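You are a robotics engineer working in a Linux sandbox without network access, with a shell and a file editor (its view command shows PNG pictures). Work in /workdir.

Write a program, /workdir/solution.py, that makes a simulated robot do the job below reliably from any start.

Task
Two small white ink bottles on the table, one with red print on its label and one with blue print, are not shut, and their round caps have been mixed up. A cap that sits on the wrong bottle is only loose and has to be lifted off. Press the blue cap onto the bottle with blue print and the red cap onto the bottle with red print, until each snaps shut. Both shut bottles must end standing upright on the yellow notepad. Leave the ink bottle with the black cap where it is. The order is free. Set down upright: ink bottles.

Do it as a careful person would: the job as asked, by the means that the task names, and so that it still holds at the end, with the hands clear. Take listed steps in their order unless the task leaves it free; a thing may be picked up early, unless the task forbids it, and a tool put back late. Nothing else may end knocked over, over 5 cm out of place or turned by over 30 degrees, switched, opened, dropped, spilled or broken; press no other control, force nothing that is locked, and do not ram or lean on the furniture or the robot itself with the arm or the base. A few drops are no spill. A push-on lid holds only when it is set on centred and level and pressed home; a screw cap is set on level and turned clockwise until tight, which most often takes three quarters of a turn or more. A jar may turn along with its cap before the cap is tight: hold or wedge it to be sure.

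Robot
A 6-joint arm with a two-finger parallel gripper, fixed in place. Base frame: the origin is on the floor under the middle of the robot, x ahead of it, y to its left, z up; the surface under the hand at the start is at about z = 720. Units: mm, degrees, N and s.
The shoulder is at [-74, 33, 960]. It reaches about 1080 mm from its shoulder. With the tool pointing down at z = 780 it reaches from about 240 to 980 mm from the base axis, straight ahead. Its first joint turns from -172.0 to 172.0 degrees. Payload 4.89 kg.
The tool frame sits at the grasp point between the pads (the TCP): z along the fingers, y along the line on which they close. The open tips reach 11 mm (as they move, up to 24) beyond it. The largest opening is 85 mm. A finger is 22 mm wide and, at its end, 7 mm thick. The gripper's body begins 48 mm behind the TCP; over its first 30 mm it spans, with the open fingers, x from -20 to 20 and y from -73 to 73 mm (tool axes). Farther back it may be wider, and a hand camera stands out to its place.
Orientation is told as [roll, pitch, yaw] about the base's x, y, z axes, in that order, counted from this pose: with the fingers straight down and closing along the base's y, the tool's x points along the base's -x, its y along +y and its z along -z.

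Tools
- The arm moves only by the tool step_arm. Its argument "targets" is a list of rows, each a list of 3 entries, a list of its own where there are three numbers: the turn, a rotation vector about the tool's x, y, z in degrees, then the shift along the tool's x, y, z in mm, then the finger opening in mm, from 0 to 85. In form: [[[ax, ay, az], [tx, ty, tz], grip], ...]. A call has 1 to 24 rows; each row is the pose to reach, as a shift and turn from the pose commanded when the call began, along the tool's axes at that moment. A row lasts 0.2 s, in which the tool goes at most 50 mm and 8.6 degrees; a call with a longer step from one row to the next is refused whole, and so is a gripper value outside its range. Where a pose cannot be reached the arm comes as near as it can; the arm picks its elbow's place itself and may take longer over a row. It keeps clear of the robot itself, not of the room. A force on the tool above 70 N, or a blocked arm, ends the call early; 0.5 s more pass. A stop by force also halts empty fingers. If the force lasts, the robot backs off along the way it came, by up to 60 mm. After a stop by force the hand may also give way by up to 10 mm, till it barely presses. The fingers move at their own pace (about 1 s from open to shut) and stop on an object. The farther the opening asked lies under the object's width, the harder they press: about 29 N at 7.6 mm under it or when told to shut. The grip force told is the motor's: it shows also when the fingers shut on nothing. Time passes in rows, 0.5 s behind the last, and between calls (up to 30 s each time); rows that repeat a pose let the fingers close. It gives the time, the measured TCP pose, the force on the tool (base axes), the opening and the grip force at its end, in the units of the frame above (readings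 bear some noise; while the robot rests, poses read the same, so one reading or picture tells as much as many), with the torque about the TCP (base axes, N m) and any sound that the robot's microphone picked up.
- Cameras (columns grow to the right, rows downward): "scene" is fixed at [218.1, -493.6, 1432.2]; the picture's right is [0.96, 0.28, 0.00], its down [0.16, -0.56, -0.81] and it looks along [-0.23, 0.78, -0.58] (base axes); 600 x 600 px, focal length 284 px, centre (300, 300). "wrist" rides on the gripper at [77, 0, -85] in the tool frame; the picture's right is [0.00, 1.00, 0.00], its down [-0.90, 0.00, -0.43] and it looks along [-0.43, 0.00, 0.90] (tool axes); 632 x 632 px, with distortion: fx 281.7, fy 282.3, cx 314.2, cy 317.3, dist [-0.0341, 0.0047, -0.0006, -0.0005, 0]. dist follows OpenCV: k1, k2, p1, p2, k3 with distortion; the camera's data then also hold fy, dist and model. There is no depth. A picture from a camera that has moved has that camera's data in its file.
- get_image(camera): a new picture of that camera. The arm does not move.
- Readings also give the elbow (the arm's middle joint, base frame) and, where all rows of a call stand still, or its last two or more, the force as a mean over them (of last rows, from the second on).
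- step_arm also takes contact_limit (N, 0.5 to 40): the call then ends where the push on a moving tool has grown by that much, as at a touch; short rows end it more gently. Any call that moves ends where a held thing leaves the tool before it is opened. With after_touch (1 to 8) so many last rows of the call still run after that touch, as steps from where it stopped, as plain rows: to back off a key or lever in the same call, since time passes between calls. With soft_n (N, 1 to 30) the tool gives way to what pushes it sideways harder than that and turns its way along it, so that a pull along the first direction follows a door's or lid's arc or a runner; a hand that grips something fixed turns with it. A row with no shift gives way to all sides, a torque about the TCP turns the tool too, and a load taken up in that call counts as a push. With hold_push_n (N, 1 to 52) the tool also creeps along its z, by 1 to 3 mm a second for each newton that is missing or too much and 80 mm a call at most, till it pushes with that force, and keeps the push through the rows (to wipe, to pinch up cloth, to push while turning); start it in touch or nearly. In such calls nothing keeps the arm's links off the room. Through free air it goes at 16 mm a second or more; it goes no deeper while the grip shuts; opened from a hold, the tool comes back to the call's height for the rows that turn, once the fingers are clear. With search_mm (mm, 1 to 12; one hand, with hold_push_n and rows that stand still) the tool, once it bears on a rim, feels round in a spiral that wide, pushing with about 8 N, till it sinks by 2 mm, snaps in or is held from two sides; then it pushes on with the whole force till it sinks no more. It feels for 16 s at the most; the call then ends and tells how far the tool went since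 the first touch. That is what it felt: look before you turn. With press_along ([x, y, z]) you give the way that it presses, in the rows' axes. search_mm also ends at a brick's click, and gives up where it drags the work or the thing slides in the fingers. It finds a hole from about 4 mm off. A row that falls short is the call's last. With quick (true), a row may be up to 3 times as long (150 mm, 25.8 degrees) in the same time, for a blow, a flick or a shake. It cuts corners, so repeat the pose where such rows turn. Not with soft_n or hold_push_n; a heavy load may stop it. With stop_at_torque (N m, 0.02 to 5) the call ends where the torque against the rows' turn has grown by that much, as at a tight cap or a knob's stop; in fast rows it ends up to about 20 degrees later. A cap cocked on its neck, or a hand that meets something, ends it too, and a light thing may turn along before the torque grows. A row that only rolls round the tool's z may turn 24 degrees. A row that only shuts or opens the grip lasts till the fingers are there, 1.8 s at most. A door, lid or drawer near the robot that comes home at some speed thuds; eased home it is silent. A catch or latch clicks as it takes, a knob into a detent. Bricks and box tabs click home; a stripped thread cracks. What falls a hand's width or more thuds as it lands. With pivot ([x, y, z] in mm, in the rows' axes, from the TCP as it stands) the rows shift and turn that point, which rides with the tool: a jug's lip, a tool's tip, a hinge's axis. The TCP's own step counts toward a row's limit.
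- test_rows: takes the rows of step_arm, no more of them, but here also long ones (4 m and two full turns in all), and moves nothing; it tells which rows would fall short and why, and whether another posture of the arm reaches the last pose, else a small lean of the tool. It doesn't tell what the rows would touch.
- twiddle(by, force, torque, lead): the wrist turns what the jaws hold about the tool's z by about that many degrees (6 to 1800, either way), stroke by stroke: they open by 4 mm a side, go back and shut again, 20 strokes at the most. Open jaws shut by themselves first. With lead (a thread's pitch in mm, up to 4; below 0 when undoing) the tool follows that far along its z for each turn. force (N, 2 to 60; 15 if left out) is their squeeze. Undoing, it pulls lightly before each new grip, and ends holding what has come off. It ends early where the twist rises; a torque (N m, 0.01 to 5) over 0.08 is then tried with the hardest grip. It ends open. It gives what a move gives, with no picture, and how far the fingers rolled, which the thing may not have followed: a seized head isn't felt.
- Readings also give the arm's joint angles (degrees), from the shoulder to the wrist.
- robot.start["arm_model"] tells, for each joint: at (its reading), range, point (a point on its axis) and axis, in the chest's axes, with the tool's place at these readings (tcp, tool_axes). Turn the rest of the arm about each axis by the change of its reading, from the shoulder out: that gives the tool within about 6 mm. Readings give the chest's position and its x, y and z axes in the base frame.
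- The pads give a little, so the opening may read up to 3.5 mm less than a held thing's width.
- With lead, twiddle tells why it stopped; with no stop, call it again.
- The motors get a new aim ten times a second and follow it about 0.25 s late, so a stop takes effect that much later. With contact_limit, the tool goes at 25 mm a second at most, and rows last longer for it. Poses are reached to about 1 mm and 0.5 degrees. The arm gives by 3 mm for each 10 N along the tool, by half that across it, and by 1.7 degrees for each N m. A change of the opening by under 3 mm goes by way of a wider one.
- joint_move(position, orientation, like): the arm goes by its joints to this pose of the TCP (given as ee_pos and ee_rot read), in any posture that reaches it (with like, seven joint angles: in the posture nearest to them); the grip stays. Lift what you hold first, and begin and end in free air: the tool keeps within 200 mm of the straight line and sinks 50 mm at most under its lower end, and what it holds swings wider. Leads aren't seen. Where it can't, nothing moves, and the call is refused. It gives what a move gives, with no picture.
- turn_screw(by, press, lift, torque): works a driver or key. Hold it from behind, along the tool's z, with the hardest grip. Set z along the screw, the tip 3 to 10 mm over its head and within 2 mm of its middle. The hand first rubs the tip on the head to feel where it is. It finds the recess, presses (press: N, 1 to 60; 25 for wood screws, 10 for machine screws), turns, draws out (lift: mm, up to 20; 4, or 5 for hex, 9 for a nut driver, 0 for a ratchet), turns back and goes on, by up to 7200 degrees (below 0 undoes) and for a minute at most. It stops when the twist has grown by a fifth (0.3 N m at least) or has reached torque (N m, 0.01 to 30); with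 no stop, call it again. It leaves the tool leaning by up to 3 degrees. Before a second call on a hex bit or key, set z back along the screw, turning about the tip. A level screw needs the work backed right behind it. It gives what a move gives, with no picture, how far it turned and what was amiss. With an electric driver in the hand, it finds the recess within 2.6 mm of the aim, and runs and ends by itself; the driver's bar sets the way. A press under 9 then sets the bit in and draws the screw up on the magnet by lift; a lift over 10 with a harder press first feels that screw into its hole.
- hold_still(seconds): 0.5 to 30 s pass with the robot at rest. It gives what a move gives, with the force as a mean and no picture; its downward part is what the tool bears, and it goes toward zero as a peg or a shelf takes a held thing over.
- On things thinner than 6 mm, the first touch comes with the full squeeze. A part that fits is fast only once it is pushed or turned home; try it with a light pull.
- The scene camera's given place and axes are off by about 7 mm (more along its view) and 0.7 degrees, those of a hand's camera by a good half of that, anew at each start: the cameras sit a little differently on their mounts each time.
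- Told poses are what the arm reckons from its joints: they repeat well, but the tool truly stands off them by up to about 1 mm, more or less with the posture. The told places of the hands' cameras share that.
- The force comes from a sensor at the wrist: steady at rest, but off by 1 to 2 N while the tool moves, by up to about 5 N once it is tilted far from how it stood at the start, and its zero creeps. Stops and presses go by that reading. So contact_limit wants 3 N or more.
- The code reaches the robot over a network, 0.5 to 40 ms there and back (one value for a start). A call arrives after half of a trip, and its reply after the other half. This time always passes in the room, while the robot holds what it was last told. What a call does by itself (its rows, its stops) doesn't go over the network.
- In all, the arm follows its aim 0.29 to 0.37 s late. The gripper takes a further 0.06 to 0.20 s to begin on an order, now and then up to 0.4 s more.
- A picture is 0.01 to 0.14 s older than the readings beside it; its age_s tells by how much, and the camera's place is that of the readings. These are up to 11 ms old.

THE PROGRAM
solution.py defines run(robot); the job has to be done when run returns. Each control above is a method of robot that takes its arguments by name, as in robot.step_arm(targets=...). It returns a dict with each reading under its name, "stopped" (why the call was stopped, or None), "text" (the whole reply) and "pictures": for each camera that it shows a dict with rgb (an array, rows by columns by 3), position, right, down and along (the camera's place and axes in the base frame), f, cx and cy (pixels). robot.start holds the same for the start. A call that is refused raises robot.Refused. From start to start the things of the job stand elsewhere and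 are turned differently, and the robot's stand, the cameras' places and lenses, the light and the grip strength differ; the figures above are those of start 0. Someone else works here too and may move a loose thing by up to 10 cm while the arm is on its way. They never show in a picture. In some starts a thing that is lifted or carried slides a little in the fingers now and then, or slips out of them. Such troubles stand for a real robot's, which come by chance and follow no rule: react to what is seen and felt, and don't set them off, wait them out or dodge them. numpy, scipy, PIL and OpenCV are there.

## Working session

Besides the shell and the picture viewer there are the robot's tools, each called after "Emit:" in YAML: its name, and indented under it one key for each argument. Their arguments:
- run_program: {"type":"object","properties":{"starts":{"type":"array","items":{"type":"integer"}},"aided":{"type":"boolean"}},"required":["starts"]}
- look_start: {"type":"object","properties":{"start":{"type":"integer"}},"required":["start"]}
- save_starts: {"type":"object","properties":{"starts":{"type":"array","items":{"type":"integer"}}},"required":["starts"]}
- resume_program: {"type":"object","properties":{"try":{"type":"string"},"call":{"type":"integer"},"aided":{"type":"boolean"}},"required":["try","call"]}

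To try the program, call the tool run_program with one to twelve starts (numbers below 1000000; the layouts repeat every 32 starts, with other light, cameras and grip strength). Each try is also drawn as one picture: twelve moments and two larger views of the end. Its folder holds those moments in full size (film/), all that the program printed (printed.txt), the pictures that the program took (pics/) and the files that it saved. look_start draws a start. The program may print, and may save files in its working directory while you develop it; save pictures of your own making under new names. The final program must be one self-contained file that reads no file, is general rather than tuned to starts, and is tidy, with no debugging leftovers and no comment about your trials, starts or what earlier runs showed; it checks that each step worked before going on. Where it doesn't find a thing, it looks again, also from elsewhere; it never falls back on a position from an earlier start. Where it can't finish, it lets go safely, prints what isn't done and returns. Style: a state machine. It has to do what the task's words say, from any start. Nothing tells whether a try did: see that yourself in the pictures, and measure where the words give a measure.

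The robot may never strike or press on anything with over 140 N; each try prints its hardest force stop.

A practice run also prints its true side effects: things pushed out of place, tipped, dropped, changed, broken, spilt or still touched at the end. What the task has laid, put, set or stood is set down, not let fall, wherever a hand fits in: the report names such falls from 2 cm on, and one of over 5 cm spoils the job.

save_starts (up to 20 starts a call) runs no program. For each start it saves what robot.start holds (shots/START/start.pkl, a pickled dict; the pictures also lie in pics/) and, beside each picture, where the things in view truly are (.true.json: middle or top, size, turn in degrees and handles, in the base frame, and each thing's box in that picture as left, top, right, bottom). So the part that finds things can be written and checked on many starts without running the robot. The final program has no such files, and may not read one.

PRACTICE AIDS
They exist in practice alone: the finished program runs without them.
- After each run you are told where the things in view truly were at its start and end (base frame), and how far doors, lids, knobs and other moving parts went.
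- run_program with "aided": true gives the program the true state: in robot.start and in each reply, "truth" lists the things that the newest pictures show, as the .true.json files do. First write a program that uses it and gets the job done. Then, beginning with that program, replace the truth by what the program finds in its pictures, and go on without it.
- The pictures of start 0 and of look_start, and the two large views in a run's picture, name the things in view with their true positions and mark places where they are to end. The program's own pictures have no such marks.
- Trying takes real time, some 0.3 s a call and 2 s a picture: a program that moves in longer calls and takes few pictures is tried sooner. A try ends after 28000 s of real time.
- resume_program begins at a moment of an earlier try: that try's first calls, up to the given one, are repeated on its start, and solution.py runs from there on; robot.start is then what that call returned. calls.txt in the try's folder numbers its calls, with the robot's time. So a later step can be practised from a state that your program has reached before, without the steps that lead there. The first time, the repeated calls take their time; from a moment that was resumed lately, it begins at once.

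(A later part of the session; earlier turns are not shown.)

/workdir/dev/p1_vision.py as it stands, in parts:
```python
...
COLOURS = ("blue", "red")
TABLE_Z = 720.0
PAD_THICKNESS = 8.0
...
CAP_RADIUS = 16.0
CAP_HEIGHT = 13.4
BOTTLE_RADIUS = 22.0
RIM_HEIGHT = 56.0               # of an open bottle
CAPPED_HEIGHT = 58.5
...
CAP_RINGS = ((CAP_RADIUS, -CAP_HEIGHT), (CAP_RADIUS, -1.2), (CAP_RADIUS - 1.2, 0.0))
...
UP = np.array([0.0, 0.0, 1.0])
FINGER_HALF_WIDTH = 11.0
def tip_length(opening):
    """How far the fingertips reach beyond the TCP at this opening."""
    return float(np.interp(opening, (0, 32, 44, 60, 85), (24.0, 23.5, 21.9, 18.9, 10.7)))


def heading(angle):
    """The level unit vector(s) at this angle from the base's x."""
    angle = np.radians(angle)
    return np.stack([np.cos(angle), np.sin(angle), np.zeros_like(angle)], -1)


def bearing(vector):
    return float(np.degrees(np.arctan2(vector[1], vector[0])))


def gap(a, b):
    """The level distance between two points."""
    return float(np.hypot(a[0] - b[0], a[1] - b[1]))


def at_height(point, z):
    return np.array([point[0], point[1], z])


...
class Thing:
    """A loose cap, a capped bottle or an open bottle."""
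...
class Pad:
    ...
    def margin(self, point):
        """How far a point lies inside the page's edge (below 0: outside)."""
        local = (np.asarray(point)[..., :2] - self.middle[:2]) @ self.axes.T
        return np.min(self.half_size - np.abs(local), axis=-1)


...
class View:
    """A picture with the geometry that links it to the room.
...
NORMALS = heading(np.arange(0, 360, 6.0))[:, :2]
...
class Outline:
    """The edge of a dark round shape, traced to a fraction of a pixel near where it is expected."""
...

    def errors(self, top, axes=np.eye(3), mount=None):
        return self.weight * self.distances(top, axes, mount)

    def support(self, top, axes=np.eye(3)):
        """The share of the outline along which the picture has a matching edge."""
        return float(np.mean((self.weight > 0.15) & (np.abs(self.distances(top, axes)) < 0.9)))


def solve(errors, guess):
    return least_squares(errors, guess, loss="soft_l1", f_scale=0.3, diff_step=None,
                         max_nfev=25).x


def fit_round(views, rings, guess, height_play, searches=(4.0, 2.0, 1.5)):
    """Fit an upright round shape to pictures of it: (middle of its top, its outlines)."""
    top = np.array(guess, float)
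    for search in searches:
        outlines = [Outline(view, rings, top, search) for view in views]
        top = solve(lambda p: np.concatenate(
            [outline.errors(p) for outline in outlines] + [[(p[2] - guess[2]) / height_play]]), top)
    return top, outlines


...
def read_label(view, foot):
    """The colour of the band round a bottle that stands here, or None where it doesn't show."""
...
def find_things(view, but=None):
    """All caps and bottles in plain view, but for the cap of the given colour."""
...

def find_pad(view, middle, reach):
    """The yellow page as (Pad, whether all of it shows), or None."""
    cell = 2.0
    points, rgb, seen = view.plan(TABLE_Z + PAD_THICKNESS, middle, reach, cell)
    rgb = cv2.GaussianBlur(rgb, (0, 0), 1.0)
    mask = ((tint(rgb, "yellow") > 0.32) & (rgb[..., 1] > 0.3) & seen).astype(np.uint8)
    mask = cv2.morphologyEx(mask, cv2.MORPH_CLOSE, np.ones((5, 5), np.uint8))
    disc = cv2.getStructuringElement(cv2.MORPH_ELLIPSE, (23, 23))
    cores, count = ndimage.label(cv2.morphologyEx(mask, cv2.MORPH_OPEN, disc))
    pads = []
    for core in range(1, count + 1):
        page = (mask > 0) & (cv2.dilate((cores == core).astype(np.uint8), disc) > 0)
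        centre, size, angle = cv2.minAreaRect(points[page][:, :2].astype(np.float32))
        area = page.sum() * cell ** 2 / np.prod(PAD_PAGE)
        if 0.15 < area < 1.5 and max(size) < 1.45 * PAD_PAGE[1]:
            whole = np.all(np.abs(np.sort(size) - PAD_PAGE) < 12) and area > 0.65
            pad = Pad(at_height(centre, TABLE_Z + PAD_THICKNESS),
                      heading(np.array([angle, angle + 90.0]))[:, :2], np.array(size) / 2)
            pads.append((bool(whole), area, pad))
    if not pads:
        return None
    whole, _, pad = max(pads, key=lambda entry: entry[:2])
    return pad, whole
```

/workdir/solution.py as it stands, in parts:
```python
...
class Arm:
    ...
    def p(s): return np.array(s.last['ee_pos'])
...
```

```bash
cd /workdir; python3 - <<'E'
s=open('dev/p1_vision.py').read()
s=s.replace('''    def errors(self, top, axes=np.eye(3), mount=None):
        return self.weight * self.distances(top, axes, mount)
''','''    def errors(self, top, axes=np.eye(3), mount=None):
        """The distances for a least-squares fit, with faint and stray edges counting little."""
        distances = self.distances(top, axes, mount)
        return self.weight * distances / (1 + (distances / 0.4) ** 2) ** 0.25
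''')
s=s.replace('''    return least_squares(errors, guess, loss="soft_l1", f_scale=0.3, diff_step=None,
                         max_nfev=25).x
''','''    """The values near the guess that make the listed errors smallest."""
    change = least_squares(lambda step: np.concatenate(errors(guess + step)),
                           np.zeros(len(guess)), ftol=1e-4, max_nfev=30).x
    return guess + change
''')
s=s.replace('''        top = solve(lambda p: np.concatenate(
            [outline.errors(p) for outline in outlines] + [[(p[2] - guess[2]) / height_play]]), top)
''','''        top = solve(lambda p: [outline.errors(p) for outline in outlines]
                    + [[(p[2] - guess[2]) / height_play]], top)
''')
s=s.replace('''def find_pad(''','''def calibrate(mount, tracks):
    """Fit the camera's mount, in place, to things that were each seen from several poses.

    `tracks` is a list of (thing, the height of its top, the views that show it).
    """
    tops = np.array([thing.top for thing, _, _ in tracks])
    heights = np.array([height for _, height, _ in tracks])
    for search in (9.0, 4.0, 2.0, 1.5):
        outlines = [[Outline(view, thing.rings, top, search) for view in views]
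                    for (thing, _, views), top in zip(tracks, tops)]

        def errors(values):
            trial, places = values[:6], values[6:].reshape(-1, 3)
            return [outline.errors(place, mount=trial) for place, traced in zip(places, outlines)
                    for outline in traced] + [trial[:3] / 6, trial[3:] / 0.6, places[:, 2] - heights]

        values = solve(errors, np.concatenate([mount, tops.ravel()]))
        mount[:], tops = values[:6], values[6:].reshape(-1, 3)
    return float(np.mean([outline.support(top) for top, traced in zip(tops, outlines)
                          for outline in traced]))


def find_pad(''')
open('dev/p1_vision.py','w').write(s)
E
cat > dev/p2_arm.py <<'E'


# ---------------------------------------------------------------- the arm

class Trouble(Exception):
    """A step didn't go as planned; the state machine looks again and carries on from there."""


class Pose(namedtuple("Pose", "position yaw tilt")):
    """A TCP pose. The fingers lean out toward `yaw` by `tilt` and close across that direction."""

    @property
    def axes(self):
        return tool_axes([0.0, -self.tilt, self.yaw])

    def shifted(self, shift):
        return self._replace(position=self.position + shift)


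def tool_axes(roll_pitch_yaw):
    return Rotation.from_euler("xyz", roll_pitch_yaw, degrees=True).as_matrix() * [-1, 1, -1]


def pose_with(local, point, yaw, tilt):
    """The pose that brings a point given in the tool's axes to a point in the room."""
    return Pose(point - tool_axes([0.0, -tilt, yaw]) @ local, yaw, tilt)


class Arm:
    """Straight moves to absolute poses, and the arm's reach."""

    WRIST_BACK, WRIST_SIDE, WRIST_LINK = 242.0, 133.0, 100.0
    STRETCH = (230.0, 800.0)        # shoulder to wrist, well inside the elbow's range
    ROWS, ROW_TURN = 20, 8.0

    def __init__(self, robot):
        self.robot, self.reading = robot, robot.start
        self.shoulder = np.add(robot.start["chest position"], robot.start["arm_model"]["point"][0])
        self.opening = float(min(robot.start["grip_width"], 85.0))
        _, pitch, yaw = robot.start["ee_rot"]
        # Rows count from the commanded pose, which is never told: this is the estimate of it.
        self.aim, self.aim_axes = Pose(self.position, yaw, -pitch), self.axes

    @property
    def position(self):
        return np.array(self.reading["ee_pos"])

    @property
    def axes(self):
        return tool_axes(self.reading["ee_rot"])

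    @property
    def width(self):
        return self.reading["grip_width"]

    def outward(self, point):
        return bearing(point - self.shoulder)

    def reaches(self, pose):
        along = pose.axes[:, 2]
        wrist = pose.position - self.WRIST_BACK * along - self.shoulder
        swing = bearing(wrist) - np.degrees(np.arcsin(
            self.WRIST_SIDE / max(np.hypot(wrist[0], wrist[1]), self.WRIST_SIDE)))
        across = heading(swing + 90.0)
        link = np.cross(along, across)
        wrist = wrist - self.WRIST_SIDE * across - self.WRIST_LINK * link / np.linalg.norm(link)
        return (self.STRETCH[0] < np.linalg.norm(wrist) < self.STRETCH[1]
                and abs(swing) < 165 and abs(swing - pose.yaw) < 160)

    def move(self, goal, pace=45.0, contact=None, trust=1.0):
        """Go straight to a pose at `pace` mm a row. Returns whether a contact ended the move.

        `trust` is how far the pose measured at the end replaces the estimate of the commanded one.
        """
        while True:
            start = self.aim
            way, spin, lean = (b - a for a, b in zip(start, goal))
            turns = abs(spin) + abs(lean) > 1e-6
            count = max(1, int(np.ceil(max(np.linalg.norm(way) / pace,
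                                           np.hypot(spin, lean) / self.ROW_TURN))))
            rows = []
            for row in range(1, min(count, self.ROWS) + 1):
                pose = Pose(*(a + d * row / count for a, d in zip(start, (way, spin, lean))))
                change = self.aim_axes.T @ pose.axes if turns else np.eye(3)
                rows.append([Rotation.from_matrix(change).as_rotvec(degrees=True).tolist(),
                             (self.aim_axes.T @ (pose.position - start.position)).tolist(),
                             self.opening])
            options = {} if contact is None else {"contact_limit": contact}
            self.reading = self.robot.step_arm(targets=rows, **options)
            stopped = self.reading["stopped"]
            if stopped and contact is not None and "as much as was asked" in stopped:
                share = (self.position - start.position) @ way / (way @ way)
                self.aim = start.shifted(way * np.clip(share, 0, 1))
                return True
            if stopped:
                self.take_measured()
                raise Trouble(f"a move was stopped ({stopped})")
            if turns:
                self.aim_axes = self.axes
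            self.aim = pose.shifted(trust * (self.position - pose.position))
            if count <= self.ROWS:
                return False

    def take_measured(self):
        _, pitch, yaw = self.reading["ee_rot"]
        yaw = self.aim.yaw + (yaw - self.aim.yaw + 180) % 360 - 180
        self.aim, self.aim_axes = Pose(self.position, yaw, -pitch), self.axes

    def lift(self, rise, **options):
        return self.move(self.aim.shifted(rise * UP), **options)

    def fingers(self, opening):
        self.opening = float(opening)
        self.reading = self.robot.step_arm(targets=[[[0, 0, 0], [0, 0, 0], self.opening]] * 2)

    def heard_snap(self):
        return any(line.startswith("heard") and ("snap" in line or "click" in line)
                   for line in self.reading["text"].splitlines())


# ---------------------------------------------------------------- keeping clear

CAMERA = np.array([77.0, 0.0, -85.0])
CLEAR_Z = TABLE_Z + PAD_THICKNESS + CAPPED_HEIGHT + 12      # over every bottle


def hand_balls(opening):
    """The hand as balls in the tool's axes: (centres, radii)."""
    tip, half = tip_length(opening), opening / 2
    balls = [(*CAMERA, 34.0), (0, 0, -85, 40.0)]
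    for side in (-1, 1):
        balls += [(x, side * (half + 5), tip - 6, 6.0) for x in (-6, 6)]
        balls += [(0, side * (half + 7), tip - 20, 13.0), (0, side * (half + 12), tip - 40, 17.0),
                  (0, side * (half / 2 + 34), -38, 18.0), (0, side * 55, -64, 20.0)]
    balls = np.array(balls)
    return balls[:, :3], balls[:, 3]


def hand_clearance(pose, opening, things):
    """The least distance between the hand and any of the things."""
    centres, radii = hand_balls(opening)
    centres = pose.position + centres @ pose.axes.T
    least = np.inf
    for thing in things:
        radius = BOTTLE_RADIUS if thing.is_bottle else CAP_RADIUS
        beside = np.hypot(*(centres - thing.top)[:, :2].T) - radius
        above = centres[:, 2] - thing.top[2]
        least = min(least, np.min(np.hypot(np.maximum(beside, 0), np.maximum(above, 0)) - radii))
    return least


def hovering(pose, opening):
    """The pose, raised as far as it takes for the hand to pass over every bottle."""
    centres, radii = hand_balls(opening)
    lowest = np.min(pose.position[2] + centres @ pose.axes[2] - radii)
    return pose.shifted(UP * max(0.0, CLEAR_Z - lowest))


def route(start, goal, discs):
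    """The corners of the shortest level way round discs [(middle, radius)], or None."""
    discs = [(middle[:2], min(radius, gap(middle, start) - 1, gap(middle, goal) - 1))
             for middle, radius in discs]
    nodes = [start[:2], goal[:2]] + [middle + 1.08 * radius * direction
                                     for middle, radius in discs for direction in NORMALS[::5]]

    def free(a, b):
        way = b - a
        return all(gap(middle, a + way * np.clip((middle - a) @ way / (way @ way + 1e-9), 0, 1))
                   >= radius for middle, radius in discs)

    queue, reached = [(0.0, [0])], set()
    while queue:
        length, path = heapq.heappop(queue)
        if path[-1] == 1:
            return [nodes[index] for index in path[1:]]
        if path[-1] not in reached:
            reached.add(path[-1])
            for index, node in enumerate(nodes):
                if index not in reached and free(nodes[path[-1]], node):
                    heapq.heappush(queue, (length + gap(nodes[path[-1]], node) + 5, path + [index]))
    return None
E
cat > dev/p3_job.py <<'E'


# ---------------------------------------------------------------- the job

CAP_OPENING = 52.0              # finger opening round a cap
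TILTS = (0.0, 6.0, 12.0, 18.0, 24.0, 30.0, 36.0)
CARRY_Z = TABLE_Z + 18.0        # a carried bottle's foot: just over the pad and the flat things
TOUCH = 3.0
SURVEY_Z = 1020.0
NECK_PLAY = 0.55                # how far off centre a cap still drops over the neck


@dataclass
class Held:
    """What the fingers hold: always by the cap."""
    colour: str
    top: np.ndarray             # middle of the cap's top, in the tool's axes
    axes: np.ndarray            # the cap's axes, in the tool's
    with_bottle: bool = False


def grip_pose(cap_top, yaw, tilt, tip_gap):
    """The pose in which the shut fingertips end `tip_gap` over a cap's lower edge."""
    ahead = min(6.0, tilt / 4)
    height = tip_gap + FINGER_HALF_WIDTH * np.sin(np.radians(tilt)) - CAP_HEIGHT
    return pose_with(UP * tip_length(2 * CAP_RADIUS),
                     cap_top + ahead * heading(yaw) + height * UP, yaw, tilt)


class Job:
    """The state machine. Each state is a method that returns the name of the next one."""

    def __init__(self, robot):
        self.robot, self.arm = robot, Arm(robot)
        self.mount, self.calibrated = np.zeros(6), False
        self.things, self.pad, self.held = [], None, None
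        self.shut = set()       # colours whose cap has snapped
        self.colour = None      # the colour being worked on
        self.centre = None      # where to begin looking
        self.visits = Counter()

    def run(self):
        state = "survey"
        while state != "end":
            self.visits[state] += 1
            if state != "give_up" and (self.visits[state] > 40 or self.visits["recover"] > 14):
                state = "give_up"
            try:
                state = getattr(self, state)()
            except (Trouble, self.robot.Refused) as trouble:
                print(f"{state}: {trouble}")
                state = "end" if state == "give_up" else "recover"

    # ------------------------------------------------------------ what is known

    def bottle(self, colour):
        return next((thing for thing in self.things if thing.label == colour), None)

    def cap(self, colour):
        return next((thing for thing in self.things if thing.cap == colour), None)

    def others(self, *these):
        return [thing for thing in self.things if all(thing is not this for this in these)]

    def on_pad(self, thing):
        return self.pad is not None and self.pad.margin(thing.top) > BOTTLE_RADIUS + 2

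    def level_of(self, thing):
        """The height of a thing's top when it stands upright where it is."""
        raised = self.pad is not None and self.pad.margin(thing.top) > 0
        return TABLE_Z + thing.height + PAD_THICKNESS * raised

    def unfinished(self):
        problems = []
        for colour in COLOURS:
            bottle = self.bottle(colour)
            if colour not in self.shut:
                problems.append(f"the {colour} bottle isn't shut")
            if bottle is None or not self.on_pad(bottle):
                problems.append(f"the {colour} bottle doesn't stand on the notepad")
        return problems

    def note(self, seen):
        """Enter a sighting, in place of whatever it shows to be out of date."""
        for old in list(self.things):
            if gap(old.top, seen.top) < 15 and old.is_bottle and seen.is_bottle:
                seen.label = seen.label or old.label
            if (gap(old.top, seen.top) < 25 or (seen.cap and old.cap == seen.cap)
                    or (seen.label and old.label == seen.label)):
                self.things = self.others(old)
        self.things.append(seen)

    # ------------------------------------------------------------ looking and moving

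    def picture(self):
        picture = self.robot.get_image(camera="wrist")["pictures"]["wrist"]
        hand = (self.arm.position, self.arm.axes, self.arm.width, self.held is not None)
        return View(picture, self.mount, hand)

    def look(self):
        """Take a picture and enter what it shows. Returns (view, things seen)."""
        view = self.picture()
        seen = find_things(view, but=self.held and self.held.colour)
        for thing in seen:
            if thing.label or not thing.cap == "black":
                pass
            self.note(thing)
        return view, seen

    def travel(self, goal):
        """Go to a pose over the bottles, rising first where the hand is among them."""
        raised = hovering(self.arm.aim, self.arm.opening)
        if raised.position[2] > self.arm.aim.position[2] + 1:
            self.arm.move(raised, pace=12)
        self.arm.move(hovering(goal, self.arm.opening), pace=25 if self.held else 45)

    def viewpoint(self, target, back, up, side=0.0, yaw=None, tilts=(0.0, 10.0, 20.0, 30.0)):
        """A pose whose camera is `back` short of a target, or as little farther as reach needs."""
        yaw = self.arm.outward(target) if yaw is None else yaw
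        for extra in range(0, 260, 15):
            eye = target - (back + extra) * heading(yaw) + side * heading(yaw + 90.0) + up * UP
            for tilt in tilts:
                pose = hovering(pose_with(CAMERA, eye, yaw, tilt), self.arm.opening)
                rise = pose.position[2] + (pose.axes @ CAMERA)[2] - target[2]
                shows = np.degrees(np.arctan2(back + extra + 20, rise)) < tilt + 28
                if self.arm.reaches(pose) and (shows or extra == 0):
                    return pose
        raise Trouble("found no place to look from")

    def sweep(self):
        """Poses from which to search the table, nearest to the last sign of the job first."""
        middle = self.arm.outward(self.centre)
        for swing in (0, -24, 24, -48, 48):
            for distance, tilt in ((570, 0.0), (740, 12.0)):
                yaw = middle + swing
                pose = Pose(at_height(self.arm.shoulder + distance * heading(yaw), SURVEY_Z),
                            yaw, tilt)
                if self.arm.reaches(pose):
                    yield pose

    def look_at_pad(self, guess):
        """Measure the pad from close by; it is None afterwards if it didn't show whole."""
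        self.pad = None
        for back, up, swing in ((90, 330, 0), (130, 380, 0), (90, 330, 30), (90, 330, -30)):
            self.travel(self.viewpoint(guess, back, up, yaw=self.arm.outward(guess) + swing))
            view, _ = self.look()
            found = find_pad(view, guess, 400)
            if found is None:
                return
            if found[1]:
                self.pad = found[0]
                return
            guess = found[0].middle

    def approach(self, thing):
        """Look at a thing from above its surroundings. Returns it as it is seen now."""
        def same(other):
            return (other.cap == thing.cap and other.is_bottle == thing.is_bottle
                    and other.label in (None, thing.label) and gap(other.top, thing.top) < 130)

        for up in (250, 330):
            self.travel(self.viewpoint(thing.top, 105, up))
            matches = [other for other in self.look()[1] if same(other)]
            if matches:
                seen = min(matches, key=lambda other: (other.label is None, gap(other.top, thing.top)))
                if seen.label == thing.label:
                    return seen
        raise Trouble("a thing isn't where it was seen")

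    def measure(self, thing, yaw, tilt):
        """Triangulate a thing from two sides, with the hand turned as it will be for the work."""
        views = []
        for side in (-50, 50):
            self.travel(self.viewpoint(thing.top, 35, 130, side, yaw, (tilt,)))
            views.append(self.picture())
        top, outlines = fit_round(views, thing.rings, thing.top, 20.0, (7.0, 3.0, 1.5, 1.5))
        if min(outline.support(top) for outline in outlines) < 0.6:
            raise Trouble("a thing has moved")
        thing.top = top
        return views

    def stance(self, poses_for, tilts, avoid):
        """The (yaw, tilt) that reaches the poses made by poses_for(swing, tilt) with most room."""
        choices = []
        for tilt, swing in itertools.product(tilts, range(-90, 91, 15)):
            poses = poses_for(swing, tilt)
            if all(self.arm.reaches(pose) and self.arm.reaches(pose.shifted(70 * UP))
                   for pose in poses):
                room = min(hand_clearance(pose, CAP_OPENING, avoid) for pose in poses)
                choices.append((min(room, 15.0) - 0.02 * abs(swing) - 0.2 * tilt,
                                poses[0].yaw, tilt))
        if not choices:
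            raise Trouble("out of reach")
        return max(choices)[1:]

    def stance_at(self, top, tilts, avoid):
        return self.stance(lambda swing, tilt: [
            grip_pose(top, self.arm.outward(top) + swing, tilt, 1.0)], tilts, avoid)

    def grasp(self, thing, tilt):
        """Take hold of a thing by its cap, with the hand at least this tilted."""
        yaw, tilt = self.stance_at(thing.top, [t for t in TILTS if t >= tilt], self.others(thing))
        self.arm.opening = CAP_OPENING
        views = self.measure(thing, yaw, tilt)
        goal = grip_pose(thing.top, yaw, tilt, 0.8 if thing.is_bottle else 1.8)
        self.travel(goal)
        if self.arm.move(goal, pace=5, contact=5.0, trust=0.5):
            raise Trouble("the fingers met something on the way down")
        views.append(self.picture())
        top, outlines = fit_round(views, CAP_RINGS, thing.top, 20.0, (2.5, 1.5))
        if outlines[-1].support(top) < 0.6:
            raise Trouble("the cap isn't between the fingers")
        self.arm.fingers(0)
        if abs(self.arm.width - 2 * CAP_RADIUS) > 3.5:
            raise Trouble("the fingers didn't close on the cap")
        axes = self.arm.axes
        self.held = Held(thing.cap, axes.T @ (top - self.arm.position), axes.T)

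    def see_held(self, view):
        """Update where the held cap sits in the fingers."""
        position, axes = view.hand[:2]
        top, cap_axes = position + axes @ self.held.top, axes @ self.held.axes
        height = top[2]
        for search in (5.0, 2.5, 1.5):
            outline = Outline(view, CAP_RINGS, top, search, cap_axes)
            outline.weight *= np.abs(NORMALS[:, 1]) > 0.55
            top = solve(lambda p: [outline.errors(p, cap_axes), [(p[2] - height) / 0.1]], top)
        self.held.top = axes.T @ (top - position)
        return outline.support(top, cap_axes)

    def carrying(self, top, yaw=None):
        """The pose that brings the held cap's top to this point."""
        aim = self.arm.aim
        return pose_with(self.held.top, top, aim.yaw if yaw is None else yaw, aim.tilt)

    def held_top(self):
        return self.arm.position + self.arm.axes @ self.held.top

    def shift_held_to(self, top, **options):
        """Bring the held cap's top to a point without turning the hand."""
        return self.arm.move(
            self.arm.aim._replace(position=top - self.arm.axes @ self.held.top), **options)

    def release(self):
        self.arm.fingers(CAP_OPENING)
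        self.held = None
        self.travel(self.arm.aim)

    # ------------------------------------------------------------ states

    def survey(self):
        """Find both bottles, both caps and the pad."""
        if self.centre is None:
            scene = View(self.robot.start["pictures"]["scene"], np.zeros(6))
            found = find_pad(scene, self.arm.shoulder, 1200)
            self.centre = found[0].middle if found else self.arm.position
        self.arm.opening = 85.0
        self.things, self.pad = [], None
        for count, pose in enumerate(self.sweep(), 1):
            self.travel(pose)
            view, _ = self.look()
            found = self.pad is None and find_pad(view, view.eye, 700)
            if found and found[1]:
                self.pad = found[0]
            elif found and count > 1:
                self.look_at_pad(found[0].middle)
            for thing in list(self.things):
                if (count > 1 and thing.is_bottle and not thing.label and thing.cap != "black"
                        and not all(self.bottle(colour) for colour in COLOURS)):
                    self.travel(self.viewpoint(thing.top, 130, 260))
                    self.things = self.others(thing)
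                    self.look()
            known = self.pad and all(self.bottle(c) and self.cap(c) for c in COLOURS)
            if known and count > 1 and (self.cap("black") or count > 5):
                self.centre = self.pad.middle
                return "plan" if self.calibrated else "calibrate"
        raise Trouble("not all things were found")

    def calibrate(self):
        """Learn the wrist camera's true mount by looking at one cap from several poses."""
        cap = min((self.cap(colour) for colour in COLOURS),
                  key=lambda thing: abs(gap(thing.top, self.arm.shoulder) - 600))
        cap = self.approach(cap)
        views, sightings = [], []
        for back, up, side, swing, tilt in ((70, 150, 0, 70, 0), (10, 140, 70, 0, 0),
                                            (10, 140, -70, 0, 0), (110, 150, 0, 0, 20),
                                            (70, 150, 0, -70, 0), (90, 240, 0, 0, 0)):
            self.travel(self.viewpoint(cap.top, back, up, side, self.arm.outward(cap.top) + swing,
                                       (tilt, tilt + 10.0)))
            view, seen = self.look()
            sightings += [(view, thing) for thing in seen if thing.cap]
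        tracks = []
        for colour in (*COLOURS, "black"):
            thing = self.cap(colour)
            shown = [view for view, seen in sightings
                     if seen.cap == colour and gap(seen.top, thing.top) < 14]
            if len(shown) > 1:
                tracks.append((thing, self.level_of(thing), shown))
        if max((len(shown) for _, _, shown in tracks), default=0) < 5 or (
                calibrate(self.mount, tracks) < 0.8):
            self.mount[:] = 0
            raise Trouble("the camera couldn't be calibrated")
        self.calibrated = True
        return "plan"

    def plan(self):
        """Choose the next piece of work from what is known."""
        if not all(self.bottle(colour) and self.cap(colour) for colour in COLOURS):
            return "survey"
        self.shut = {colour for colour in self.shut if self.bottle(colour).cap == colour}
        for wanted, state in ((lambda c: self.bottle(c).cap == c and c not in self.shut, "push_cap"),
                              (lambda c: self.bottle(c).cap is None, "take_cap"),
                              (lambda c: c not in self.shut, "take_cap"),
                              (lambda c: not self.on_pad(self.bottle(c)), "take_bottle")):
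            due = [colour for colour in COLOURS if wanted(colour)]
            if due:
                self.colour = due[0]
                return state
        return "verify"

    def take_cap(self):
        """Pick the cap off the table or off the wrong bottle."""
        bottle = self.bottle(self.colour)
        tilt = 0.0
        if bottle.cap is None:
            bottle = self.approach(bottle)
            _, tilt = self.stance_at(bottle.top + 3 * UP, TILTS, self.others(bottle))
        cap = self.approach(self.cap(self.colour))
        self.grasp(cap, tilt)
        self.arm.lift(16, pace=3)
        self.things = self.others(cap)
        if cap.is_bottle:
            self.things.append(Thing(cap.top + (RIM_HEIGHT - CAPPED_HEIGHT) * UP, None, True,
                                     cap.label))
        return "set_cap" if self.bottle(self.colour).cap is None else "park_cap"

    def set_cap(self):
        """Lower the held cap over the neck of its bottle, feeling for the centre if it must."""
        bottle = self.bottle(self.colour)
        yaw, tilt = self.stance_at(bottle.top + 3 * UP, (self.arm.aim.tilt,), self.others(bottle))
        views = self.measure(bottle, yaw, tilt)
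        self.see_held(views[-1])
        on_rim = bottle.top + CAP_HEIGHT * UP
        self.travel(self.carrying(on_rim))
        self.shift_held_to(on_rim + 5 * UP, pace=6)
        steps = np.arange(-3, 3.01, 0.1)
        offsets = np.stack(np.meshgrid(steps, steps), -1)
        odds = (1 + np.sum(offsets ** 2, -1) / 0.6 ** 2) ** -2.0
        for _ in range(12):
            best = ndimage.gaussian_filter(odds, NECK_PLAY / 0.2)
            target = on_rim + at_height(offsets[np.unravel_index(best.argmax(), best.shape)], 0)
            for height in (3.2, 2.0):
                self.shift_held_to(target + height * UP, pace=2, trust=0.5)
            touched = self.shift_held_to(target - 6 * UP, pace=1.0, contact=TOUCH, trust=0.3)
            here = self.held_top()
            if not touched or here[2] < on_rim[2] - 4.5:
                return "press_cap"
            miss = np.linalg.norm(offsets - (here - on_rim)[:2], axis=-1)
            odds *= np.clip((miss - NECK_PLAY) / 0.4 + 0.5, 0.03, 1)
            on_rim[2] = here[2]
            self.arm.lift(2, pace=2, trust=0)
        raise Trouble("the cap doesn't go over the neck")

    def press_cap(self):
        """Press the held cap home until it snaps."""
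        bottle = self.bottle(self.colour)
        self.arm.lift(-8, pace=1.5, contact=TOUCH)
        seat = self.arm.aim
        snapped = self.arm.heard_snap()
        for depth in (4, 7, 9, 11):
            self.arm.move(seat.shifted(-depth * UP), pace=1, trust=0)
            snapped = snapped or self.arm.heard_snap()
            if self.arm.reading["ft_force"][2] > (14 if snapped else 26):
                break
        self.arm.move(seat.shifted(-2 * UP), pace=3, trust=0)
        bottle.top = at_height(self.held_top(), bottle.top[2] + CAPPED_HEIGHT - RIM_HEIGHT)
        bottle.cap = self.colour
        if snapped:
            self.shut.add(self.colour)
        self.release()
        return "plan"

    def pad_spots(self, bottle):
        """A place on the pad for this bottle that leaves one for the other, and the way there."""
        steps = np.arange(-100, 101, 8.0)
        grid = np.stack(np.meshgrid(steps, steps), -1).reshape(-1, 2)
        spots = self.pad.middle[:2] + grid @ self.pad.axes
        spots = spots[self.pad.margin(spots) > BOTTLE_RADIUS + 12]
        cost = (np.maximum(np.linalg.norm(spots - self.arm.shoulder[:2], axis=1) - 860, 0)
                + np.maximum(55 - self.pad.margin(spots), 0) * 0.8
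                + 0.03 * np.linalg.norm(spots - self.arm.shoulder[:2], axis=1))
        for other in self.others(bottle):
            cost += 20 * np.maximum(74 - np.linalg.norm(spots - other.top[:2], axis=1), 0)
        waiting = [self.bottle(c) for c in COLOURS if not self.on_pad(self.bottle(c))]
        if len(waiting) > 1:
            apart = np.linalg.norm(spots[:, None] - spots[None], axis=-1) > 76
            cost = cost + np.min(np.where(apart, cost, 1e4), axis=1)
        return at_height(spots[np.argmin(cost)], self.pad.middle[2] + CAPPED_HEIGHT)

    def take_bottle(self):
        """Lift a shut bottle by its cap, which also shows that the cap holds."""
        self.arm.opening = 85.0
        self.look_at_pad(self.pad.middle)
        if self.pad is None or self.bottle(self.colour) is None:
            raise Trouble("the notepad isn't where it was")
        bottle = self.approach(self.bottle(self.colour))
        self.spot = self.pad_spots(bottle)
        _, tilt = self.stance_at(self.spot, TILTS, self.others(bottle))
        self.grasp(bottle, tilt)
        self.things = self.others(bottle)
        self.shift_held_to(at_height(bottle.top, CARRY_Z + CAPPED_HEIGHT), pace=3)
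        if read_label(self.picture(), self.held_top() - CAPPED_HEIGHT * UP) != self.colour:
            self.shut.discard(self.colour)
            self.things.append(Thing(bottle.top + (RIM_HEIGHT - CAPPED_HEIGHT) * UP, None, True,
                                     bottle.label))
            return "set_cap"
        self.held.with_bottle = True
        return "carry_bottle"

    def carry_bottle(self):
        """Carry the bottle low round the other things and stand it on the pad."""
        start, first_yaw = self.held_top(), self.arm.aim.yaw
        yaw, _ = self.stance_at(self.spot, (self.arm.aim.tilt,), self.things)
        corners = route(start, self.spot, [(thing.top, 2 * BOTTLE_RADIUS + 18)
                                           for thing in self.things])
        if corners is None:
            raise Trouble("the way to the notepad is blocked")
        lengths = np.cumsum([gap(a, b) for a, b in zip([start] + corners, corners)])
        for corner, share in zip(corners, lengths / max(lengths[-1], 1e-6)):
            self.arm.move(self.carrying(at_height(corner, start[2]),
                                        first_yaw + share * (yaw - first_yaw)), pace=15)
        self.picture()
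        if not self.shift_held_to(self.spot - 6 * UP, pace=1.5, contact=TOUCH):
            raise Trouble("the bottle didn't meet the notepad")
        self.things.append(Thing(self.held_top(), self.colour, True, self.colour))
        self.release()
        return "plan"

    def verify(self):
        """See that both bottles stand on the pad with their own caps."""
        self.arm.opening = 85.0
        middle = self.pad.middle
        self.things = [thing for thing in self.things if thing.cap not in COLOURS]
        self.look_at_pad(middle)
        if self.unfinished():
            return "survey"
        print("Both bottles are shut and stand on the notepad.")
        return "end"

    def recover(self):
        return "give_up"

    def give_up(self):
        print("Not done: " + "; ".join(self.unfinished()))
        return "end"


def run(robot):
    Job(robot).run()
E
cat > dev/hook.py <<'E'


# ======== development logging (not part of the final program) ========
import pickle as _pk, time as _time, traceback as _tb
np.set_printoptions(precision=2, suppress=True, linewidth=200)
_LOG = []
def _brief(l):
    extra=[x[:70] for x in l['text'].split('\n') if not x.startswith(('time_s','ee_','ft_f','torque','grip_w','finger_f','joint','elbow','chest'))]
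    return '%.1f p%s r%s f%s g%.1f/%.0f %s'%(l['time_s'],l['ee_pos'],l['ee_rot'],l['ft_force'],l['grip_width'],l['finger_force'],extra or '')
class _Spy:
    def __init__(s, robot): s.r=robot; s.start=robot.start; s.Refused=robot.Refused; s.n=0; s.last=robot.start; s.job=None
    def __getattr__(s, name):
        def call(**kw):
            r=getattr(s.r,name)(**kw); s.n+=1
            if name=='get_image':
                j=s.job
                _LOG.append(dict(n=s.n,pic={k:v for k,v in r['pictures']['wrist'].items() if k!='rgb'},rgb=cv2.imencode('.png',r['pictures']['wrist']['rgb'])[1],truth=r.get('truth'),
                                 reading={k:v for k,v in s.last.items() if k in('ee_pos','ee_rot','grip_width')},held=j and j.held and dict(vars(j.held)),mount=j and j.mount.copy()))
                print('  #%d picture'%s.n)
            else:
                s.last=r; t=''
                j=s.job
                if j and j.held and r.get('truth'):
                    R=tool_axes(r['ee_rot']); c=[(np.linalg.norm(np.subtract(x['centre'],r['ee_pos'])),x) for x in r['truth'] if x['name']=='refill pot cap']
                    if c: x=min(c,key=lambda q:q[0])[1]; t=' TRUE cap in hand %s tilt %s'%(R.T@np.subtract(x['centre'],r['ee_pos']),x['tilt'])
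                print('  #%d'%s.n,_brief(r)+t)
            return r
        return call
def _wrap(name):
    f=getattr(Job,name)
    def g(self,*a,**k):
        if name in _STATES: print('STATE',name,self.colour)
        r=f(self,*a,**k)
        if name=='look': print('     saw',[(t.cap,'B' if t.is_bottle else '-',t.label,t.top.round(1).tolist()) for t in r[1]])
        if name=='measure': print('     measured',a[0].cap,a[0].top)
        if name=='see_held': print('     held',self.held.top,r)
        if name=='grasp': print('     grasped',self.held.top)
        if name=='calibrate': print('     mount',self.mount)
        if name in('look_at_pad','survey'): print('     pad',self.pad and (self.pad.middle,self.pad.half_size*2,bearing(self.pad.axes[0])))
        return r
    setattr(Job,name,g)
_STATES=[n for n in 'survey calibrate plan take_cap set_cap press_cap push_cap park_cap take_bottle carry_bottle verify recover give_up flip_cap raise_bottle level_cap'.split() if hasattr(Job,n)]
for _n in _STATES+['look','measure','see_held','grasp','look_at_pad']: _wrap(_n)
def run(robot):
    spy=_Spy(robot); t=_time.process_time()
    try:
        spy.job=Job(spy); spy.job.run()
    except Exception: print(_tb.format_exc())
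    _pk.dump(_LOG,open('log.pkl','wb'))
    print('.'*1500); print('cpu %.0f'%(_time.process_time()-t), 'visits',dict(spy.job.visits))
E
cat > dev/build.sh <<'E'
#!/bin/bash
cd /workdir; cat dev/p1_vision.py dev/p2_arm.py dev/p3_job.py > dev/full.py
if [ "$1" = final ]; then cp dev/full.py solution.py; else cat dev/full.py dev/hook.py $1 > solution.py; fi
python3 -m py_compile solution.py
E
chmod +x dev/build.sh; dev/build.sh
```

```text
(no output)
```

Emit:
run_program:
  starts: [0]
  aided: true

```text
start 0: the program ran to its end; ended at 112 s after 100 calls; force stops 0; side effects: refill blue/cap is still touched; picture: runs/006_start0/film.png
truly, at the start (base frame, mm): ink refill pot middle [137.0, 565.0, 748.0], turned -46.0 degrees; ink refill pot middle [200.0, 480.0, 748.0], turned 0.0 degrees; test log pad middle [198.0, 796.0, 724.0], turned -79.0 degrees; refill pot cap middle [200.0, 480.0, 772.0], turned 0.0 degrees; ruler middle [-190.0, 588.0, 721.0], turned 2.0 degrees; refill pot cap middle [300.0, 670.0, 727.0], turned 0.0 degrees; refill pot cap middle [410.0, 490.0, 772.0], turned 0.0 degrees; ink refill pot middle [410.0, 490.0, 748.0], turned 0.0 degrees
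truly, at the end (base frame, mm): ink refill pot middle [137.0, 565.0, 748.0], turned -46.0 degrees; ink refill pot middle [200.0, 480.0, 748.0], turned 0.0 degrees; test log pad middle [198.0, 796.0, 724.0], turned -79.0 degrees; refill pot cap middle [138.0, 562.0, 785.0], turned 7.0 degrees; refill pot cap middle [300.0, 670.0, 727.0], turned 0.0 degrees; refill pot cap middle [410.0, 490.0, 772.0], turned 0.0 degrees; ink refill pot middle [410.0, 490.0, 748.0], turned 0.0 degrees; ruler middle [-190.0, 588.0, 721.0], turned 2.0 degrees; paper strip middle [-176.0, 831.0, 724.0], its own corners [[-222.0, 682.0, 720.0], [-129.0, 683.0, 738.0], [-132.0, 980.0, 733.0], [-226.0, 979.0, 720.0]], 100% lying open
 82.1] f[0.3, 0.1, -0.1] g31.2/29  TRUE cap in hand [ 0.72  0.05 15.  ] tilt 1
  #97 108.4 p[137.8, 563.5, 800.7] r[0.2, 0.0, 82.1] f[0.2, 0.2, -0.5] g31.2/28  TRUE cap in hand [ 1.6   0.53 14.7 ] tilt 1
  #98 109.2 p[138.2, 562.6, 799.9] r[0.2, 0.0, 82.1] f[-0.1, 0.6, -0.4] g31.2/29  TRUE cap in hand [ 0.62  0.06 14.9 ] tilt 1
  #99 110.8 p[138.1, 562.7, 798.2] r[0.2, 0.0, 82.1] f[0.0, 0.2, 0.8] g31.2/29 ['stopped in row 5: the force on the tool changed by as much as was aske'] TRUE cap in hand [ 0.71 -0.05 15.2 ] tilt 1
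  #100 111.6 p[138.2, 562.8, 800.1] r[0.2, 0.0, 82.1] f[0.2, 0.4, 0.1] g31.2/29  TRUE cap in hand [ 0.82  0.04 15.1 ] tilt 1
set_cap: the cap doesn't go over the neck
STATE recover blue
STATE give_up blue
Not done: the blue bottle isn't shut; the blue bottle doesn't stand on the notepad; the red bottle isn't shut; the red bottle doesn't stand on the notepad
............................................................................................................................................................................................................................................................................................................................................................................................................................................................................................................................................................................................................................................................................................................................................................................................................................................................................................................................................................................................................................................................................................................................................................................................................................................................................................................................................................................................................................................................................................................................................................
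cpu 8 visits {'survey': 1, 'calibrate': 1, 'plan': 1, 'take_cap': 1, 'set_cap': 1, 'recover': 1, 'give_up': 1}
```

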